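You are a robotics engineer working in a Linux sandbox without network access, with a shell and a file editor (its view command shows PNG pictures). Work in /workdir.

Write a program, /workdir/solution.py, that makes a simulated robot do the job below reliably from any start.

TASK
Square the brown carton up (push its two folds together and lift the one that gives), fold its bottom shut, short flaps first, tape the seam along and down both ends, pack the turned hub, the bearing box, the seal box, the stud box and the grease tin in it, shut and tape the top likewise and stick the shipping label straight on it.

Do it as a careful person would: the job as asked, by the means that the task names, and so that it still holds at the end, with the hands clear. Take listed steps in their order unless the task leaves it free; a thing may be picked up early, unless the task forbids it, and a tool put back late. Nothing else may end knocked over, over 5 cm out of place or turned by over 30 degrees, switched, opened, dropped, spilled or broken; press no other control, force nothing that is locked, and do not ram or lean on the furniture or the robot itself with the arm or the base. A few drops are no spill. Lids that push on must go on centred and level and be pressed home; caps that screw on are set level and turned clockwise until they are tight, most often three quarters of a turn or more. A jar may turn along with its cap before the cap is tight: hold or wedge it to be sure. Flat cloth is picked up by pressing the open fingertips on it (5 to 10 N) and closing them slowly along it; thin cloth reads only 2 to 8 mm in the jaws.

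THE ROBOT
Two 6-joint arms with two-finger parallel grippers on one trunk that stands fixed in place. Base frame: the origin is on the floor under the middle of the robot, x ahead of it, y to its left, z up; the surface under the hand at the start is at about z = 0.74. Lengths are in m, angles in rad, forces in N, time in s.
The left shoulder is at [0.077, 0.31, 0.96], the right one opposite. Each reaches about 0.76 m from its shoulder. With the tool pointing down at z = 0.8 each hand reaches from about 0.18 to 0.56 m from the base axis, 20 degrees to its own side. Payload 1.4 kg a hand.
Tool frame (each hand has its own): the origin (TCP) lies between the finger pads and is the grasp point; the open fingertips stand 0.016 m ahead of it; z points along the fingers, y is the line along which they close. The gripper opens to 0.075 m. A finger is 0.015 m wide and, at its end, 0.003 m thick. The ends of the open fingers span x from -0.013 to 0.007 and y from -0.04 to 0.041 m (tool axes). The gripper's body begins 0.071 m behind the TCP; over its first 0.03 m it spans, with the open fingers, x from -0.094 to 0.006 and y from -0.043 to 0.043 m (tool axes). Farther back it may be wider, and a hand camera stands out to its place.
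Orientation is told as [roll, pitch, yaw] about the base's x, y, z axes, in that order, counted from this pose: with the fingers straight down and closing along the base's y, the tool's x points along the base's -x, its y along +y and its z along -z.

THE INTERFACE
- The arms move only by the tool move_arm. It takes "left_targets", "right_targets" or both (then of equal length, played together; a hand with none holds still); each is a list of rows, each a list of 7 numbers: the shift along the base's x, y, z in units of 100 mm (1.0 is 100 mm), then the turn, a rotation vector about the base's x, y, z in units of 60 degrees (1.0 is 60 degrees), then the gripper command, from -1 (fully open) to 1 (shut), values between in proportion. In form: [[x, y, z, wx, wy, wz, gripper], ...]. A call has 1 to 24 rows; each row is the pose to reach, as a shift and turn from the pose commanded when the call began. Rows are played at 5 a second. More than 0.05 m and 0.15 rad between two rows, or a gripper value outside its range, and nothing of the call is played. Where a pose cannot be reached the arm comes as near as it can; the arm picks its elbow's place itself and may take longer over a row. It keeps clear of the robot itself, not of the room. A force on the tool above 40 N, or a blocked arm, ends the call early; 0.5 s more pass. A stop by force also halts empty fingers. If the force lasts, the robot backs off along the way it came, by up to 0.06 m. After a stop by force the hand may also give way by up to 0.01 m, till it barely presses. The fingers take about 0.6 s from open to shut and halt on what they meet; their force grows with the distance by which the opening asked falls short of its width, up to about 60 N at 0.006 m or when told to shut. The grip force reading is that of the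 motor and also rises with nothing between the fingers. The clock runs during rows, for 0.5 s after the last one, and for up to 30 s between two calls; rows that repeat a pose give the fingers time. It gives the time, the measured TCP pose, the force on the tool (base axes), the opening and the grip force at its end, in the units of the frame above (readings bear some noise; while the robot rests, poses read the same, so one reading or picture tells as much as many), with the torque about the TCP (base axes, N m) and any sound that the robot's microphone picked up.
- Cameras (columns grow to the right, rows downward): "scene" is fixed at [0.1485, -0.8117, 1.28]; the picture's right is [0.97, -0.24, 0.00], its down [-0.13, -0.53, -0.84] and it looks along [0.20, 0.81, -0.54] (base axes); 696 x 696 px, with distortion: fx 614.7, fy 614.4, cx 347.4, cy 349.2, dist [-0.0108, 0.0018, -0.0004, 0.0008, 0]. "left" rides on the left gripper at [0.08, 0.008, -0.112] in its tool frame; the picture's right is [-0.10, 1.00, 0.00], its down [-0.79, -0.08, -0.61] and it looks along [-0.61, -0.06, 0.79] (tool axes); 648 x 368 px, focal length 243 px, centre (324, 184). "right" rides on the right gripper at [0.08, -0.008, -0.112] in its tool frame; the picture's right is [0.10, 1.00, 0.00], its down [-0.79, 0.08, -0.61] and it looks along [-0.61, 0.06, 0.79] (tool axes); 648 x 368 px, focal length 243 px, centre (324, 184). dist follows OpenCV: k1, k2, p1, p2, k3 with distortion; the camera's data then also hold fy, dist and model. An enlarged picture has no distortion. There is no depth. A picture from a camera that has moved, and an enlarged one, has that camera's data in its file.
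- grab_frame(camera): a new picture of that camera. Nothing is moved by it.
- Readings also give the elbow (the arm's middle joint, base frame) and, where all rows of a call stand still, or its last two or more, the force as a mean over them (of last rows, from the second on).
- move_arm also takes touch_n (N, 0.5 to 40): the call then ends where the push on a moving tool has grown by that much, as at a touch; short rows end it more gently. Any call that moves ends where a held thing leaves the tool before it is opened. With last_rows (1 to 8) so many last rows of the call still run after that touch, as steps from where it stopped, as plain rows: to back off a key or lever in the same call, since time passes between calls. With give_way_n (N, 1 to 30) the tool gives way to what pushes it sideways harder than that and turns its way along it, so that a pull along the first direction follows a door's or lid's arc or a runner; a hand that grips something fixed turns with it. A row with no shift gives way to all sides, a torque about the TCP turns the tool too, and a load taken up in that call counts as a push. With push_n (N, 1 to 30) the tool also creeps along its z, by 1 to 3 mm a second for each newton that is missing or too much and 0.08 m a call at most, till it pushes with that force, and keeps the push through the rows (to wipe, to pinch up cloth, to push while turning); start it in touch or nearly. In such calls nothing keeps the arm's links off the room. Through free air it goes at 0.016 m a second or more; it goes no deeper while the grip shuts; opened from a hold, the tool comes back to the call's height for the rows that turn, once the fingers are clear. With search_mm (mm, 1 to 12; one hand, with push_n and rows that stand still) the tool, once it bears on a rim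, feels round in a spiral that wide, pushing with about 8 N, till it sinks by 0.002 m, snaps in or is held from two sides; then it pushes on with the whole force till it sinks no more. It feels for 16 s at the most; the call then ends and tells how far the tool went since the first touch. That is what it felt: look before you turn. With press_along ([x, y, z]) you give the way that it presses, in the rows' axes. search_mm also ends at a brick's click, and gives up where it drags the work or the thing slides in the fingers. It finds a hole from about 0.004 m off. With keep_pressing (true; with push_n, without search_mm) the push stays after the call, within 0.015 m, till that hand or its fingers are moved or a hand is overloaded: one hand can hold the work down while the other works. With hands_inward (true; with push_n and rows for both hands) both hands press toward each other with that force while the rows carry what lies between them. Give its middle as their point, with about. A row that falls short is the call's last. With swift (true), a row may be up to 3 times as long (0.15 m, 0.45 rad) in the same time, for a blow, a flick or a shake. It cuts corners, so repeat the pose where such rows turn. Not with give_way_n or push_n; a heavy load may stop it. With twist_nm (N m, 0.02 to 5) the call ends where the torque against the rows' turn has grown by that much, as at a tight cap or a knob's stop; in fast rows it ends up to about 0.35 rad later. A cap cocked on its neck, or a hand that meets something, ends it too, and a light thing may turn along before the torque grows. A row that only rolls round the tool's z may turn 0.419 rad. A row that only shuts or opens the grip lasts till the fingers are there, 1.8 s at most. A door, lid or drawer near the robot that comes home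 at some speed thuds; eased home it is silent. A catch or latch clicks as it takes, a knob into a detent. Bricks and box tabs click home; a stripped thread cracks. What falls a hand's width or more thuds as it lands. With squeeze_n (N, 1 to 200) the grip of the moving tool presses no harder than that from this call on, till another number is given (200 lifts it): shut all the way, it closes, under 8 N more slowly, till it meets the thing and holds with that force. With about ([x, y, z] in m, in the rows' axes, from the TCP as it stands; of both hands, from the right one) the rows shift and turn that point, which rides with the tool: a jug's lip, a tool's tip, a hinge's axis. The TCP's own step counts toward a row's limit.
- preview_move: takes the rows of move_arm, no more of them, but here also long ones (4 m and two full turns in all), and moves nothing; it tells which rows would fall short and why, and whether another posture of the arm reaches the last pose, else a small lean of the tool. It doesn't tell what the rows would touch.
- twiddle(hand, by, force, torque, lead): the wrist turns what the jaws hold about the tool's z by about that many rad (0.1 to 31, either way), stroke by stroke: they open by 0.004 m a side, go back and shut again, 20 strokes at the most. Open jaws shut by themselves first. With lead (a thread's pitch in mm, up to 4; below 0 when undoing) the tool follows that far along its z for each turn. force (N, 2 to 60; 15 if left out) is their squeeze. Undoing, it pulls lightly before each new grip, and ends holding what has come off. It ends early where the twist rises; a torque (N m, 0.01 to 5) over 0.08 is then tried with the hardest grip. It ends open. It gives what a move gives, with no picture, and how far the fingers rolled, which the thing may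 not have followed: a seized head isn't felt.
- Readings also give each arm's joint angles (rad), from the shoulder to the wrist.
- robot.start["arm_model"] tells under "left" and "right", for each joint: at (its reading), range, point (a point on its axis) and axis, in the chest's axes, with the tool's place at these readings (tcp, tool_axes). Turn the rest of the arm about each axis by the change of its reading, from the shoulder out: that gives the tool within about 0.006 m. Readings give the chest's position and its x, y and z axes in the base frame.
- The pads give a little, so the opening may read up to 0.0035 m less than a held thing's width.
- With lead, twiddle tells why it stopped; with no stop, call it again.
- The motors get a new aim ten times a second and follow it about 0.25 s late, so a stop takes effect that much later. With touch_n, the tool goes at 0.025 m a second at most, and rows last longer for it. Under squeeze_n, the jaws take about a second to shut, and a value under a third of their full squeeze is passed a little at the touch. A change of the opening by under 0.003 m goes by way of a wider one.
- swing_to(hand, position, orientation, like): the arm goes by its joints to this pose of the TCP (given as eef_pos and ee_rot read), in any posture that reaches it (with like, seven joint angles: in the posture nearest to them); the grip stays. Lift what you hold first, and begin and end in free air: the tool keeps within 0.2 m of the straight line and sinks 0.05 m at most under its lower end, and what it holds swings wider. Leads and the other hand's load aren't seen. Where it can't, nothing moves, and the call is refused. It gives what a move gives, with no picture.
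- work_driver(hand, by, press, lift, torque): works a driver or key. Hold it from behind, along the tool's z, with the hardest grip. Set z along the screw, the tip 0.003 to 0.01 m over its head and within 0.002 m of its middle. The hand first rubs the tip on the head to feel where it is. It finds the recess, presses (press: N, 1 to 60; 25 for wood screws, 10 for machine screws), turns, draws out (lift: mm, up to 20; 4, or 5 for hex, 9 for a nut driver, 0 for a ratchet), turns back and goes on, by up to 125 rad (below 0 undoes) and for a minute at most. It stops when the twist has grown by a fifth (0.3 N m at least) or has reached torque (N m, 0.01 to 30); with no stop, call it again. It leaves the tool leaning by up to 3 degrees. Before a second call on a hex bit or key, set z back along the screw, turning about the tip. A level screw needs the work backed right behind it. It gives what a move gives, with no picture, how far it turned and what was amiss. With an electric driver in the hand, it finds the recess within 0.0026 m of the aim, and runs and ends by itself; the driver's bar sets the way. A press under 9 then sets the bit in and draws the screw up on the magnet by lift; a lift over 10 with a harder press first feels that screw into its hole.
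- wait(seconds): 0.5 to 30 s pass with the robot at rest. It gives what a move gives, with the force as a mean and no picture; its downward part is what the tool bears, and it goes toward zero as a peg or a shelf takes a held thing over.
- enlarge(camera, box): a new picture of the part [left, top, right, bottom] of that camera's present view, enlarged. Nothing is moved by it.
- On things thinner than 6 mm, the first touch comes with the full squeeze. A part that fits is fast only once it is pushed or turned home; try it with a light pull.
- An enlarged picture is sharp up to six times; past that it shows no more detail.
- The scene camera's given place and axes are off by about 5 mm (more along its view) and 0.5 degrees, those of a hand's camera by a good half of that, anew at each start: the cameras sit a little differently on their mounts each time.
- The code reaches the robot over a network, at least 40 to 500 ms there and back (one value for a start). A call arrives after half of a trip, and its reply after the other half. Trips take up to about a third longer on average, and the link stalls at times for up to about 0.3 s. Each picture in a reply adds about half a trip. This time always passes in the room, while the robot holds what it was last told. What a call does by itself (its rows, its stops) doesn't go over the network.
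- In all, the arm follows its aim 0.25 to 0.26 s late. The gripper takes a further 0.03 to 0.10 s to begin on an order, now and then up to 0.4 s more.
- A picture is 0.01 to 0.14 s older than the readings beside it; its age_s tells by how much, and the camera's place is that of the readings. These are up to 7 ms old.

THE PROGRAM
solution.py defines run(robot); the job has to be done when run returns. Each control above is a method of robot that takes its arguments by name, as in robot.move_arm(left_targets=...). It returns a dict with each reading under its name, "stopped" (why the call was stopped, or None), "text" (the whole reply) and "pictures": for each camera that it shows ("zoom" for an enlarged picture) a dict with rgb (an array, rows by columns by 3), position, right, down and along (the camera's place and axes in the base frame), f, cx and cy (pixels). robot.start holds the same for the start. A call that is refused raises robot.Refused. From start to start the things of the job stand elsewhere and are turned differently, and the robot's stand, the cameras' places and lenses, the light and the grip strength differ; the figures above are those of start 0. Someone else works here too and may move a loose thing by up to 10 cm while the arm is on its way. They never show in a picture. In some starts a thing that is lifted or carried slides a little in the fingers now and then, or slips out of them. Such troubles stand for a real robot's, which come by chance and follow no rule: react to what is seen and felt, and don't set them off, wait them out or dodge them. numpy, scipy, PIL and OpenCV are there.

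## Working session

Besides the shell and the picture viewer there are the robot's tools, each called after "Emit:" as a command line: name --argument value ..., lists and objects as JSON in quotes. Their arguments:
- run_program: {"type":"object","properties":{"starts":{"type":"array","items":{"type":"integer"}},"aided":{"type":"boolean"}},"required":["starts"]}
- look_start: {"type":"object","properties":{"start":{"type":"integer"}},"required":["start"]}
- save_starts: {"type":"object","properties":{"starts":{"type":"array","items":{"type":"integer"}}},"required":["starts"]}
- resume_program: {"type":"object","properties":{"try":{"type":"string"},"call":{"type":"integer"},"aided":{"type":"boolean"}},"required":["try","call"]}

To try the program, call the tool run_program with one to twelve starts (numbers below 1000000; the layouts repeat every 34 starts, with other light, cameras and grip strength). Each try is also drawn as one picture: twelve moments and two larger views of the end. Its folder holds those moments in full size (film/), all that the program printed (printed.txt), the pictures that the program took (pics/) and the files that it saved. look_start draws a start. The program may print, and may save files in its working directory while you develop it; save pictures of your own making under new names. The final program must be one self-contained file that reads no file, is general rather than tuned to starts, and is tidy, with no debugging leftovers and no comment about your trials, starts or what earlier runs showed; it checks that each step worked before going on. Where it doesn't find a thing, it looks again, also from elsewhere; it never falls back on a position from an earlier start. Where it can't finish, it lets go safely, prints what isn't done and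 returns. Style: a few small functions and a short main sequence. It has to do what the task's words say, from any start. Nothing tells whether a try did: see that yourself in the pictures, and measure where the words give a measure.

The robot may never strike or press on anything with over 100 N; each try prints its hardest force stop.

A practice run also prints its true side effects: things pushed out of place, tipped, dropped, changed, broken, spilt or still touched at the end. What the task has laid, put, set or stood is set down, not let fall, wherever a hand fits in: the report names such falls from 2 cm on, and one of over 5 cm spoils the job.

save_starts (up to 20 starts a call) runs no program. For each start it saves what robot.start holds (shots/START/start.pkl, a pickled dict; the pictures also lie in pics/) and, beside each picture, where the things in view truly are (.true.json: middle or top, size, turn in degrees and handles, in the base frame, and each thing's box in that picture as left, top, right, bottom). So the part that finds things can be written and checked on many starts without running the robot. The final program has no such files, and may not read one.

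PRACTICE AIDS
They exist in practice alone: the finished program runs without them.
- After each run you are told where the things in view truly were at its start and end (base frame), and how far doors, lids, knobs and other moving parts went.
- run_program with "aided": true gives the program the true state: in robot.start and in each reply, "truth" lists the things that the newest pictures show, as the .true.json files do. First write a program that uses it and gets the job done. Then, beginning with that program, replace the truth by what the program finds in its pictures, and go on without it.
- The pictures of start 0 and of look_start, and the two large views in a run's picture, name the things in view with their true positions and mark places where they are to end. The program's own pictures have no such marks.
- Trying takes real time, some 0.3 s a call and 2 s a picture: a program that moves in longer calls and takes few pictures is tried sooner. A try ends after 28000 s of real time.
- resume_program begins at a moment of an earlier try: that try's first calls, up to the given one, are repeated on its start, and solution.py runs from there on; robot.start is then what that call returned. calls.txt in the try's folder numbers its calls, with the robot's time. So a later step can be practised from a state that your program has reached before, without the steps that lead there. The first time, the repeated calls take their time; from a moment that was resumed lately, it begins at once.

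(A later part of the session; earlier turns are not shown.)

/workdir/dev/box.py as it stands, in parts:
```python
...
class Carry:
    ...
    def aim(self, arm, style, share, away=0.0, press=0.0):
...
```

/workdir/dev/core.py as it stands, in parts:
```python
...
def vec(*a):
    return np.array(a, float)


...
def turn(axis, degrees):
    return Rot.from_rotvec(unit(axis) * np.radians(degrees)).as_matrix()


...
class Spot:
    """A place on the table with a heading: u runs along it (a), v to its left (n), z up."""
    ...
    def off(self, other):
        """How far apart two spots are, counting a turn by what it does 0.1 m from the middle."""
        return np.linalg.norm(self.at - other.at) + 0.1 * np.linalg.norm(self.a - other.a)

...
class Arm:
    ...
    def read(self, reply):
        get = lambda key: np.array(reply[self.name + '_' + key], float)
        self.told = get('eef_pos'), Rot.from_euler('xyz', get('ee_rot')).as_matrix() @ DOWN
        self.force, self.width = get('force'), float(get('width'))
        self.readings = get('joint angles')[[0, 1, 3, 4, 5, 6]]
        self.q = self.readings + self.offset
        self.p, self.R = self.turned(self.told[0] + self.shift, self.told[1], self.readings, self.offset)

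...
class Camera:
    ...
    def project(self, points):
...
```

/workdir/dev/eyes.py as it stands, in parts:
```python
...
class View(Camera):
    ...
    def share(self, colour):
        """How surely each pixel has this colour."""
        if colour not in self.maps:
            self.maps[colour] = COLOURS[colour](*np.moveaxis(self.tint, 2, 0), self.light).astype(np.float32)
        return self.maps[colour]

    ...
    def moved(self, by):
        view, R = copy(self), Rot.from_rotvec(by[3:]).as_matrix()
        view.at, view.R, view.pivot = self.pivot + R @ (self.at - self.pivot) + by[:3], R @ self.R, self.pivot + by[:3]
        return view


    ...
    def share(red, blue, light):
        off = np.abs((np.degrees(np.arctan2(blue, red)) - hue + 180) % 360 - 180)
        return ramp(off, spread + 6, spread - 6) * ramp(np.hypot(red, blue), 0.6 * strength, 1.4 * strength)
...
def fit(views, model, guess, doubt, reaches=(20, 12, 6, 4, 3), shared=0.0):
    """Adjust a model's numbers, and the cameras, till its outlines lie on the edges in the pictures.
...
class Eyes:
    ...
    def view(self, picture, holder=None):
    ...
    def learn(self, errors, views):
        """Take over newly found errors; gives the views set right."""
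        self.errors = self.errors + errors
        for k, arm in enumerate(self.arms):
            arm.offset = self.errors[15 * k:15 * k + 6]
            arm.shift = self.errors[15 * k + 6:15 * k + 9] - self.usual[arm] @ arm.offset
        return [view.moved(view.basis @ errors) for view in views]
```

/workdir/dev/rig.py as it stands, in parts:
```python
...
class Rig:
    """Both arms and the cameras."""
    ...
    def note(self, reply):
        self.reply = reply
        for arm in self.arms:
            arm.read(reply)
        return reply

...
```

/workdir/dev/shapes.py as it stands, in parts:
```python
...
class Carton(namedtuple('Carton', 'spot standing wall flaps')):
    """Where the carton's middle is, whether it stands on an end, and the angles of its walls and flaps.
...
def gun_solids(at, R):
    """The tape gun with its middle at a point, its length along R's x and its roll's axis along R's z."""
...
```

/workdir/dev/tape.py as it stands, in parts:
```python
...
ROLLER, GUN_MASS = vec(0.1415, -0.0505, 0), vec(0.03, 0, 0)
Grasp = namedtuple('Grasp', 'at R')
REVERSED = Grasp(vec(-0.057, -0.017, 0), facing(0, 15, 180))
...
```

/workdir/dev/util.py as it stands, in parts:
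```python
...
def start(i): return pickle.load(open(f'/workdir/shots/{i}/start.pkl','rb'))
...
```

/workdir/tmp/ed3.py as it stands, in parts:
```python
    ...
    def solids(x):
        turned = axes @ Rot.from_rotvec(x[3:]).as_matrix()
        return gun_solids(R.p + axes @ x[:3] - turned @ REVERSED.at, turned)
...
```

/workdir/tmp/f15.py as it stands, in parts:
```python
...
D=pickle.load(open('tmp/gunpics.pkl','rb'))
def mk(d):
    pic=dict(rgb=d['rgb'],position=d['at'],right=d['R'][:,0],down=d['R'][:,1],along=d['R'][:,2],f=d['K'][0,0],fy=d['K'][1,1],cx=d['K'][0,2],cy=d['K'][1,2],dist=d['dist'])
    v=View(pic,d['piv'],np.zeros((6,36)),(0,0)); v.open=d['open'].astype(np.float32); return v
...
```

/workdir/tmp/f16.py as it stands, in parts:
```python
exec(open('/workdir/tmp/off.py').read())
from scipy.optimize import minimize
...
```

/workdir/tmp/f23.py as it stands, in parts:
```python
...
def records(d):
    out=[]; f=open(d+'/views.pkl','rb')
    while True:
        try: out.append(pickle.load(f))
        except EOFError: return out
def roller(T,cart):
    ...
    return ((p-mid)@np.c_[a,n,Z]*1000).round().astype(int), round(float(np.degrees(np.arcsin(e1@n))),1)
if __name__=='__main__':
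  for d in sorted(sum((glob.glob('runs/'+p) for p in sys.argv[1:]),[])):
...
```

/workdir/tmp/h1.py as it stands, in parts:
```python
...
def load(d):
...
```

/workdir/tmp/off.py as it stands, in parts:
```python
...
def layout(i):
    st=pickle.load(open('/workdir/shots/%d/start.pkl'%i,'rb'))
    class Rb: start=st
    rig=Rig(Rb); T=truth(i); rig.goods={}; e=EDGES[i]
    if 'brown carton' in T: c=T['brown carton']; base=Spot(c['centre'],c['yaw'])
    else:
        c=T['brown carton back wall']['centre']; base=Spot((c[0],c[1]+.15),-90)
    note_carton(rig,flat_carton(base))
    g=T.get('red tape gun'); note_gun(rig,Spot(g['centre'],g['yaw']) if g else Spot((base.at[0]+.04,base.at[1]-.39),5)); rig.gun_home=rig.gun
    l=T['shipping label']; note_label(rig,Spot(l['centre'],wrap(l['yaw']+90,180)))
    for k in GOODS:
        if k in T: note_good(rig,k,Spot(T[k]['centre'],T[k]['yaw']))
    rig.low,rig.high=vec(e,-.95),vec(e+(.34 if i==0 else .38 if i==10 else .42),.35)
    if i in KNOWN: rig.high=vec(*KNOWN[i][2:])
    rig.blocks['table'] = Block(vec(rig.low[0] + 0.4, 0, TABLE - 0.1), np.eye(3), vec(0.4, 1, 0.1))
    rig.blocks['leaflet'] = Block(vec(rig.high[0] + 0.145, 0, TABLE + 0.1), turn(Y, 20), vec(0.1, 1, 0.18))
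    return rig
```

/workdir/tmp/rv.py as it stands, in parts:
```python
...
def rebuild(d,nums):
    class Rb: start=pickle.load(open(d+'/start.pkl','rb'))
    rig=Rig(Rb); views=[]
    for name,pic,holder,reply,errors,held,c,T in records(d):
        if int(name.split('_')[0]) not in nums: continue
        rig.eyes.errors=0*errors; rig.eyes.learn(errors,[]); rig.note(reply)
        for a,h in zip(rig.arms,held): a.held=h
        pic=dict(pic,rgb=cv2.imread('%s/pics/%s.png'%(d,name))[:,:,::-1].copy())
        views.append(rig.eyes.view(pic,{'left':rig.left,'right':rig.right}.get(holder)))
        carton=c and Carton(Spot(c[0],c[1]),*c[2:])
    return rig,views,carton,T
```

```bash
cd /workdir; cat > tmp/f24.py <<'E'
exec(open('/workdir/tmp/off.py').read())
sys.path.insert(0,'tmp'); from f23 import roller,records
def events(d):
    class Rb: start=pickle.load(open(d+'/start.pkl','rb'))
    rig=Rig(Rb); R=records(d)
    for k in range(1,len(R)-1):
        g=R[k][-1].get('red tape gun')
        if R[k][0].endswith('zoom') and R[k+1][0].endswith('left') and R[k-1][0].endswith('right') and g and abs(g['tilt']-90)<12 and not len(R[k][5][1]):
            views=[]
            rig.left.aim=rig.left.aim._replace(push=-16*Z)
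            for name,pic,holder,reply,errors,held,c,T in R[k:k+2]:
                rig.eyes.errors=0*errors; rig.eyes.learn(errors,[]); rig.note(reply)
                for a,h in zip(rig.arms,held): a.held=h
                pic=dict(pic,rgb=cv2.imread('%s/pics/%s.png'%(d,name))[:,:,::-1].copy())
                views.append(rig.eyes.view(pic,{'left':rig.left}.get(holder)))
            yield rig,views,Carton(Spot(c[0],c[1]),*c[2:]),T,name
if __name__=='__main__':
  out=[]
  for d in sorted(glob.glob('runs/06[7]_*'))[int(sys.argv[1])::2]:
    for i,(rig,views,carton,T,name) in enumerate(events(d)):
        if i>2: break
        tr=roller(T,None)
        if tr is None: continue
        R=rig.right; axes=R.R@REVERSED.R.T
        def pose(x):
            turned = axes @ Rot.from_rotvec(x[3:6]).as_matrix()
            return R.p + axes @ x[:3] - turned @ REVERSED.at, turned
        usual,doubt=vec(0.005, 0, 0.007, 0, 0, 0),vec(0.01, 0.005, 0.01, 0.01, 0.1, 0.01)
        def rel(x,c):
            at,turned=pose(x); return ((at+turned@ROLLER-c.spot(0,0,c.rim+.002))@c.spot.R*1000-tr[0]).round()
        res=[rel(usual,carton)]
        f=fit(views,lambda x:gun_solids(*pose(x)),usual,doubt,(24,16,10,6,4,3)); res.append(rel(f.numbers,carton))
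        f=fit(views,lambda x:gun_solids(*pose(x))+carton.solids(),usual,doubt,(24,16,10,6,4,3)); res.append(rel(f.numbers,carton))
        f2=fit(views,lambda x:carton.solids(),vec(0),vec(1),(24,16,10,6,4,3))
        vs=[v.moved(m) for v,m in zip(views,f2.moves)]
        for v in vs: v.doubt=v.doubt*0+np.repeat((.0005,.001),3)
        f=fit(vs,lambda x:gun_solids(*pose(x)),usual,doubt,(24,16,10,6,4,3)); res.append(rel(f.numbers,carton))
        print(d[-3:],name[:4],tr[0],*res,'q%.2f %.2f'%(f2.quality,f.quality),flush=True); out.append(res)
  print(np.mean(out,axis=0).round(1).tolist(),np.std(out,axis=0).round(1).tolist())
E
export OMP_NUM_THREADS=1; python3 tmp/f24.py 0 > tmp/a0.txt & python3 tmp/f24.py 1 > tmp/a1.txt; wait; cat tmp/a0.txt tmp/a1.txt | sed 's/\.//g;s/  */ /g'
```

```text
210 479_ [143 -15 -66] [-6 8 4] [-4 -5 4] [-4 3 0] [-4 2 0] q072 044
210 619_ [141 -13 -65] [-5 6 2] [-3 -6 4] [-3 3 3] [-3 7 2] q061 048
210 718_ [139 -11 -65] [-4 3 3] [ -1 -14 4] [-1 -7 4] [-1 1 3] q063 049
221 310_ [141 -6 -65] [-6 0 2] [-5 -8 4] [-3 0 0] [-1 1 -0] q061 042
221 454_ [142 -10 -60] [-7 4 -3] [ -5 -11 4] [-5 -9 4] [-3 -4 1] q069 045
221 665_ [141 -12 -62] [-5 6 -0] [ -4 -10 5] [ -5 -12 6] [ -5 -12 6] q044 047
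234 290_ [140 -12 -56] [-4 5 -4] [-2 1 1] [-2 4 -2] [-2 6 -2] q072 051
234 777_ [139 -8 -61] [-4 2 -2] [-2 -2 1] [-2 2 -0] [-1 3 -1] q062 051
236 323_ [144 -13 -59] [-7 7 1] [-0 -9 2] [-0 -6 -1] [ 0 -2 -1] q086 050
236 425_ [144 -11 -61] [-7 4 2] [-1 -9 3] [-1 -9 3] [-1 -3 1] q070 044
236 528_ [146 -9 -59] [-9 2 0] [-2 -8 4] [-2 -8 4] [-2 -4 2] q063 044
[[-58, 43, 05], [-26, -74, 33], [-25, -35, 19], [-21, -05, 10]] [[15, 23, 24], [16, 40, 13], [16, 57, 25], [14, 51, 21]]
230 294_ [137 -11 -59] [-1 5 -4] [ 0 -1 -5] [ 1 -2 -7] [ 2 -4 -7] q071 042
230 402_ [135 -4 -58] [ 1 -2 -4] [ 5 2 -6] [ 6 1 -7] [ 6 1 -7] q058 045
230 533_ [133 -10 -62] [ 1 3 -2] [-1 8 -4] [ 0 8 -6] [ 4 5 -10] q057 032
233 306_ [139 -13 -68] [-3 6 3] [2 3 1] [ 2 -10 4] [ 2 -2 2] q056 046
233 869_ [139 -9 -67] [-2 1 3] [3 1 2] [3 4 1] [ 3 -2 3] q066 043
233 958_ [139 -11 -67] [-2 3 2] [3 3 1] [ 4 -8 5] [ 3 -7 5] q064 040
235 382_ [139 -10 -64] [-3 5 1] [-1 -2 1] [-0 1 -1] [-0 3 -1] q074 034
235 884_ [140 -5 -63] [-5 1 2] [ -4 -12 4] [-2 -9 2] [-1 -3 0] q070 040
235 981_ [141 -7 -64] [-5 1 2] [ -4 -13 4] [-3 -9 2] [-1 -4 -1] q075 044
237 315_ [142 -9 -61] [-5 2 -2] [-3 2 0] [-3 0 0] [-3 2 -0] q059 050
237 818_ [140 -10 -61] [-4 0 -0] [-1 -2 1] [-1 -2 1] [-1 2 -1] q075 042
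[[-25, 23, 01], [-01, -10, -01], [06, -24, -05], [13, -08, -15]] [[21, 23, 25], [29, 60, 33], [28, 57, 41], [26, 35, 44]]
```

```bash
cd /workdir; python3 - <<'E'
s=open('tmp/f24.py').read()
i=s.index("        res=[rel(usual"); j=s.index("        print(d[-3:]")
s=s[:i]+'''        usual=vec(.003,-.003,.004,0,0,0)
        res=[rel(usual,carton)]; ang=[]
        f2=fit(views,lambda x:carton.solids(),vec(0),vec(1),(24,16,10,6,4,3))
        vs=[v.moved(m) for v,m in zip(views,f2.moves)]
        for v in vs: v.doubt=v.doubt*0+np.repeat((.0005,.001),3)
        for V,dz in ((views,.002),(vs,.002),(vs[:1],.002),(vs,.004)):
            f=fit(V,lambda x:gun_solids(*pose(x)),usual,vec(.003,.003,dz,.005,.1,.005),(24,16,10,6,4,3)); res.append(rel(f.numbers,carton)); ang.append(round(np.degrees(f.numbers[4])))
        v=(np.array(T['red tape gun']['centre'])-T['red tape gun']['handles'][0])@axes; print('T%.0f'%-np.degrees(np.arctan2(v[2],v[0])),ang,end=' ')
'''+s[j:]
s=s.replace("R[k-1][0].endswith('right') and g","(R[k-1][0].endswith('right') or '067' not in d) and g").replace("glob.glob('runs/06[7]_*')","glob.glob('runs/06[7]_*')+glob.glob('runs/064_start1[789]*')+glob.glob('runs/062_start102')").replace("if i>2","if i>1")
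open('tmp/f24.py','w').write(s)
E
export OMP_NUM_THREADS=1; python3 tmp/f24.py 0 > tmp/a0.txt & python3 tmp/f24.py 1 > tmp/a1.txt; wait; cat tmp/a0.txt tmp/a1.txt | sed 's/\.\([] ]\)/\1/g;s/  */ /g'
```

```text
T4 [-4, -3, -5, 2] 102 295_ [139 6 -60] [-9 -2 8] [ -1 -15 -1] [ -1 -14 -1] [ -1 -19 -1] [-1 -2 2] q0.56 0.35
T0 [-7, -6, -8, -1] 102 403_ [139 5 -57] [-9 11 6] [ -0 -13 -1] [ -1 -11 -0] [ -1 -16 -1] [-0 1 3] q0.52 0.40
T6 [1, 0, -4, 1] 175 457_ [145 15 -54] [-11 -7 0] [-6 -3 -1] [-7 -9 -2] [ -7 -21 -2] [-7 -6 -2] q0.74 0.35
T5 [0, -1, -3, 0] 175 585_ [144 12 -54] [-10 -5 1] [-5 -6 -2] [-5 -7 -2] [ -5 -15 -2] [-6 -6 -1] q0.70 0.34
T0 [-2, -2, -4, 0] 181 297_ [138 12 -58] [-4 3 -1] [-3 -3 -0] [-4 -3 -1] [ -4 -13 -1] [-4 -1 -1] q0.63 0.49
T-0 [-2, 0, -5, 0] 181 775_ [132 15 -57] [-1 -1 -1] [-1 -8 0] [-1 -1 -1] [ -1 -17 -0] [-1 -1 -1] q0.84 0.52
T1 [-3, -4, -4, -3] 189 381_ [138 7 -55] [-10 4 -0] [-5 -9 1] [ -5 -10 1] [-5 -9 1] [-5 -9 1] q0.74 0.53
T0 [-4, -4, -4, -3] 189 487_ [139 6 -55] [-9 6 0] [-4 -8 1] [-5 -9 1] [-5 -9 1] [-5 -8 1] q0.61 0.50
T1 [-3, -3, -3, -2] 193 391_ [144 4 -65] [-10 5 10] [-2 -5 1] [-2 -5 -0] [-2 -8 0] [-2 -4 0] q0.85 0.39
T1 [-4, -6, -4, -5] 230 294_ [137 -11 -59] [-4 8 -2] [-6 -7 -1] [ -5 -13 -0] [-6 -7 -1] [ -6 -11 -1] q0.71 0.23
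T1 [3, 0, 3, 3] 230 402_ [135 -4 -58] [-2 1 -2] [-4 7 0] [-2 -1 -1] [-4 8 0] [-2 6 -2] q0.58 0.32
T-0 [-1, -4, -5, -2] 233 306_ [139 -13 -68] [-6 9 5] [2 5 1] [ 1 -4 2] [ 1 -9 2] [ 1 -3 3] q0.56 0.47
T0 [0, -2, -2, -1] 233 869_ [139 -9 -67] [-5 4 5] [2 3 1] [ 2 -4 3] [ 2 -4 2] [ 2 -3 3] q0.66 0.43
T-0 [-2, -2, -7, -1] 235 382_ [139 -10 -64] [-6 8 3] [-1 -1 -0] [-1 1 -0] [ -4 -17 1] [-1 2 -0] q0.74 0.35
T-0 [-4, -2, -4, -2] 235 884_ [140 -5 -63] [-8 4 4] [ -2 -10 2] [-2 -3 1] [ -3 -13 3] [-2 -3 1] q0.70 0.39
T-0 [-2, -2, -4, -1] 237 315_ [142 -9 -61] [-8 5 0] [-3 -1 -1] [-3 -4 -1] [-3 -8 0] [-3 -1 -0] q0.59 0.52
T0 [-1, 0, -1, -1] 237 818_ [140 -10 -61] [-7 3 2] [-1 0 0] [-1 2 -1] [-2 -2 0] [-1 2 -1] q0.75 0.42
[[-7.0, 3.3, 2.2], [-2.4, -4.4, 0.0], [-2.5, -5.6, -0.1], [-2.9, -10.5, 0.1], [-2.5, -2.8, 0.3]] [[2.9, 4.7, 3.5], [2.4, 5.9, 1.0], [2.3, 4.6, 1.3], [2.4, 6.9, 1.4], [2.5, 4.2, 1.6]]
T1 [-3, -3, -5, -3] 171 324_ [137 13 -58] [-9 3 5] [-3 -8 2] [-3 -8 1] [ -4 -15 1] [-3 -8 2] q0.75 0.48
T-0 [-4, -4, -5, -3] 171 435_ [138 11 -58] [-9 6 3] [-3 -9 1] [-3 -8 1] [ -3 -12 1] [-3 -6 1] q0.61 0.42
T1 [3, 3, 3, 3] 183 283_ [135 -5 -60] [-4 5 -2] [-5 15 2] [-5 15 1] [-5 15 2] [-3 13 0] q0.72 0.38
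T0 [-5, -1, -6, -1] 185 411_ [134 -1 -72] [-9 3 15] [ -4 -15 4] [-4 -0 9] [ -4 -20 5] [-4 0 9] q0.68 0.33
T0 [-5, -6, -7, -4] 185 531_ [138 9 -67] [-10 9 11] [ -3 -10 2] [ -3 -11 2] [ -4 -16 1] [-3 -8 3] q0.64 0.47
T-0 [-3, -2, -5, -2] 190 443_ [133 0 -62] [-2 6 0] [-1 -5 2] [-1 -2 1] [ -2 -11 2] [-1 -1 1] q0.78 0.39
T0 [-1, -3, -7, -2] 210 479_ [143 -15 -66] [-9 11 7] [-5 7 1] [-5 -2 2] [ -5 -13 2] [-5 0 2] q0.72 0.39
T0 [-4, -3, -8, -1] 210 619_ [141 -13 -65] [-8 9 4] [-3 -4 0] [-4 -3 -0] [ -4 -18 1] [-4 1 3] q0.61 0.43
T0 [-3, -1, -4, 0] 221 310_ [141 -6 -65] [-9 3 4] [-4 -8 2] [-2 -2 1] [ -4 -11 2] [-2 0 1] q0.61 0.46
T1 [-5, -4, -6, -3] 221 454_ [142 -10 -60] [-10 7 -1] [ -3 -12 1] [-3 -7 0] [ -4 -15 1] [-4 -6 0] q0.69 0.38
T1 [-1, -4, -6, -2] 234 290_ [140 -12 -56] [-7 8 -2] [-2 6 -3] [-2 -5 -3] [ -3 -14 -2] [-2 -3 -2] q0.72 0.48
T0 [-3, -2, -4, -1] 234 777_ [139 -8 -61] [-7 5 0] [-1 -4 -1] [-2 -4 -1] [ -2 -10 -0] [-2 -1 -1] q0.62 0.50
T0 [-5, -4, -5, -4] 236 323_ [144 -13 -59] [-10 10 3] [-1 -7 -1] [-2 -7 -1] [ -1 -10 -1] [-2 -5 -1] q0.86 0.43
T0 [-4, -4, -5, -3] 236 425_ [144 -11 -61] [-10 7 4] [-2 -8 1] [-2 -7 1] [ -2 -11 1] [-1 -6 1] q0.70 0.47
[[-8.1, 6.6, 3.6], [-2.9, -4.4, 0.9], [-2.9, -3.6, 1.0], [-3.4, -11.5, 1.1], [-2.8, -2.1, 1.4]] [[2.3, 2.5, 4.7], [1.3, 7.9, 1.7], [1.2, 6.0, 2.6], [1.2, 7.9, 1.6], [1.1, 5.2, 2.6]]
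```

```bash
cd /workdir; export OMP_NUM_THREADS=1; cat > tmp/f25.py <<'E'
exec(open('/workdir/tmp/f15.py').read().split('PARTS=')[0])
v=mk(D[0])
for du in (0,.003):
  for th in (0,3,6,9):
    g=Grasp(REVERSED.at+du*X,turn(Y,-th)@REVERSED.R); axes=REVERSED.R@g.R.T
    uv=v.project(gun_solids(-axes@g.at,axes)[1][0]); m=cv2.fillConvexPoly(np.zeros_like(v.open),cv2.convexHull(uv.astype(np.int32)),1)*v.open
    print(du,th,cv2.boundingRect(np.uint8(m>0)),m.sum())
last=None
for d in D:
    view=mk(d)
    outlines = cv2.findContours(np.uint8(view.open * view.share('red') > 0.5), cv2.RETR_EXTERNAL, cv2.CHAIN_APPROX_NONE)[0]
    core=max(outlines,key=lambda o:cv2.boundingRect(o)[2])
    if d['run'][-3:] in ('175','102','171','181','189'):
        if d['run']!=last: print('\n',d['run'][-3:],end=' '); last=d['run']
        print('%s/%.1f:%d'%(d['n'],d['p'],cv2.contourArea(cv2.convexHull(core))),end=' ')
E
python3 tmp/f25.py; grep -h -A3 "gun in hand" runs/067_start23[06]/trace.txt | grep "gun in" | tr '\n' ' '
```

```text
0 0 (201, 3, 159, 42) 4515.0
0 3 (207, 3, 150, 39) 3999.0
0 6 (210, 3, 146, 37) 3678.0
0 9 (214, 3, 141, 36) 3389.0
0.003 0 (194, 3, 171, 51) 5967.0
0.003 3 (199, 3, 164, 48) 5399.0
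0.003 6 (204, 3, 158, 46) 4955.0
0.003 9 (208, 3, 152, 44) 4610.0

 102 276/2.5:4296 296/3.6:3185 348/2.8:2831 385/-0.0:5202 404/0.3:5562 458/0.2:4854 838/-0.2:5576 856/0.6:5886 907/0.1:5508 944/17.3:4282 963/20.3:4517 
 171 305/0.4:4533 325/0.5:4450 380/0.8:4050 417/0.4:4808 436/0.3:4706 490/0.8:4395 523/-0.4:4364 539/0.4:4370 591/0.4:3999 624/0.3:5078 641/0.2:5264 692/0.6:4904 
 175 439/0.3:4978 458/5.6:4112 511/4.4:3887 567/0.3:4873 586/5.4:3921 640/9.3:2836 677/-0.1:5539 694/6.2:4652 747/9.4:3666 784/0.5:5529 803/2.2:5736 856/3.0:4810 
 181 279/0.4:4638 298/0.4:4801 353/-0.1:4504 760/0.0:4675 776/-0.1:4802 830/0.7:4532 
 189 364/0.5:4320 382/0.6:4548 435/1.1:4288 470/0.1:4642 488/0.4:4923 543/0.7:4487 577/0.7:4929 596/0.8:5269 649/0.7:5018 682/0.5:4913 700/0.5:5198 753/0.3:4882 gun in hand 0.444 T0.3 gun in hand 0.444 T1.3 gun in hand 0.399 T2.5 gun in hand 0.410 T0.8 gun in hand 0.418 T0.8 gun in hand 0.418 T0.7 gun in hand 0.425 T-0.1 gun in hand 0.430 T-0.1 gun in hand 0.430 T1.1 gun in hand 0.428 T1.7 gun in hand 0.399 T1.6 gun in hand 0.406 T2.2 gun in hand 0.403 T2.2 gun in hand 0.410 T0.1 gun in hand 0.396 T4.4 gun in hand 0.111 T4.6 gun in hand 0.416 T0.4 gun in hand 0.428 T0.5 gun in hand 0.427 T0.5 gun in hand 0.404 T0.2 gun in hand 0.416 T0.2 gun in hand 0.412 T0.1 gun in hand 0.408 T0.4 gun in hand 0.415 T0.4 gun in hand 0.415 T-0.1 gun in hand 0.406 T0.7 gun in hand 0.410 T0.9 gun in hand 0.406 T0.8 gun in hand 0.402 T-0.4 gun in hand 0.404 T0.2 gun in hand 0.406 T0.0 gun in hand 0.410 T0.6 gun in hand 0.408 T0.4 gun in hand 0.408 T0.1 
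```

```bash
cd /workdir && ls dev && wc -l dev/*.py
```

```text
box.py
core.py
dbg.py
dev_run.py
e.py
e1.py
e2.py
e3.py
e_cal.py
e_jam.py
e_long.py
e_prev.py
e_short.py
e_sq.py
e_survey.py
exp1.py
eyes.py
final_run.py
goods.py
ik.py
label.py
look.py
main.py
plan.py
rig.py
see.py
shapes.py
st.py
tape.py
truth.py
util.py
   360 dev/box.py
   285 dev/core.py
    91 dev/dbg.py
     5 dev/dev_run.py
    35 dev/e.py
    15 dev/e1.py
    13 dev/e2.py
    55 dev/e3.py
    19 dev/e_cal.py
    14 dev/e_jam.py
    37 dev/e_long.py
    22 dev/e_prev.py
    24 dev/e_short.py
     6 dev/e_sq.py
    17 dev/e_survey.py
     8 dev/exp1.py
   229 dev/eyes.py
    11 dev/final_run.py
   256 dev/goods.py
    19 dev/ik.py
    96 dev/label.py
   152 dev/look.py
    46 dev/main.py
    90 dev/plan.py
   220 dev/rig.py
   151 dev/see.py
   102 dev/shapes.py
    74 dev/st.py
   245 dev/tape.py
    50 dev/truth.py
    18 dev/util.py
  2765 total
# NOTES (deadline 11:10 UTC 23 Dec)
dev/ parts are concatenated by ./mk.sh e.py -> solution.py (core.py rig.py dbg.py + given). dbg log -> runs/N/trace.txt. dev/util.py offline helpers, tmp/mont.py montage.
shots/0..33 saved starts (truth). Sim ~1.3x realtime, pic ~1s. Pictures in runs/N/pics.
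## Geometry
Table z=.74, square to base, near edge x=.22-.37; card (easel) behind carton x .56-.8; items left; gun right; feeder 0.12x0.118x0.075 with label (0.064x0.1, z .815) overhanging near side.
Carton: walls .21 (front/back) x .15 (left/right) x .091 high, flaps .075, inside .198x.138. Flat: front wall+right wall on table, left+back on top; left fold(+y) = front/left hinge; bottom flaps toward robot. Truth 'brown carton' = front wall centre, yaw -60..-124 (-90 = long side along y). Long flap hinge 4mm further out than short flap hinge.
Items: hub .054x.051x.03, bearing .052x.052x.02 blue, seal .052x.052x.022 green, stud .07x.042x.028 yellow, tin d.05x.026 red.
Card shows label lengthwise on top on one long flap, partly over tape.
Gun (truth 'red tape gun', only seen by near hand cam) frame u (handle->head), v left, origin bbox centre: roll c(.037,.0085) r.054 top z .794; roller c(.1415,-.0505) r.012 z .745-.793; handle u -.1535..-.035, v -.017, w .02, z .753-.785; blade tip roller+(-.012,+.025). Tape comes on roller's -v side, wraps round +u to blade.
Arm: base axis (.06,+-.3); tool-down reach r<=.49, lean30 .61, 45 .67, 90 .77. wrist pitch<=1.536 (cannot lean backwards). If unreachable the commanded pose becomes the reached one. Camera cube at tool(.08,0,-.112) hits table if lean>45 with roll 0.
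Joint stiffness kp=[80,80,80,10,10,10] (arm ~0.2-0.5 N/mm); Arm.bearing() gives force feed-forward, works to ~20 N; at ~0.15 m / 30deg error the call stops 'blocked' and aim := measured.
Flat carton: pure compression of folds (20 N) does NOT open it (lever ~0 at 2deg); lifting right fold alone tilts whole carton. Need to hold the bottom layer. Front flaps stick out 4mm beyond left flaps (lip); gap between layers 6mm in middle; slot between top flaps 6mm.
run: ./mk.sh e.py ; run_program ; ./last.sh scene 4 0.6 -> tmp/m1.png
SQUARING WORKS (runs/012_start7): left shut tip facing(0,30,-90) 7mm over table, advance against flap edge, press 10 N on front-flap lip (z after press ~= table reading if on lip, +8mm if on top); right shut tip facing(45,20) pushes fold 3-4 N and lifts by friction on arc r=.15.
Gun weighs ~4.2 N (sags arm 40 mm), grip at u=-.055 w21.7 holds. start_no() in dbg lets one run_program call run several variants (start+34k = same layout).
```

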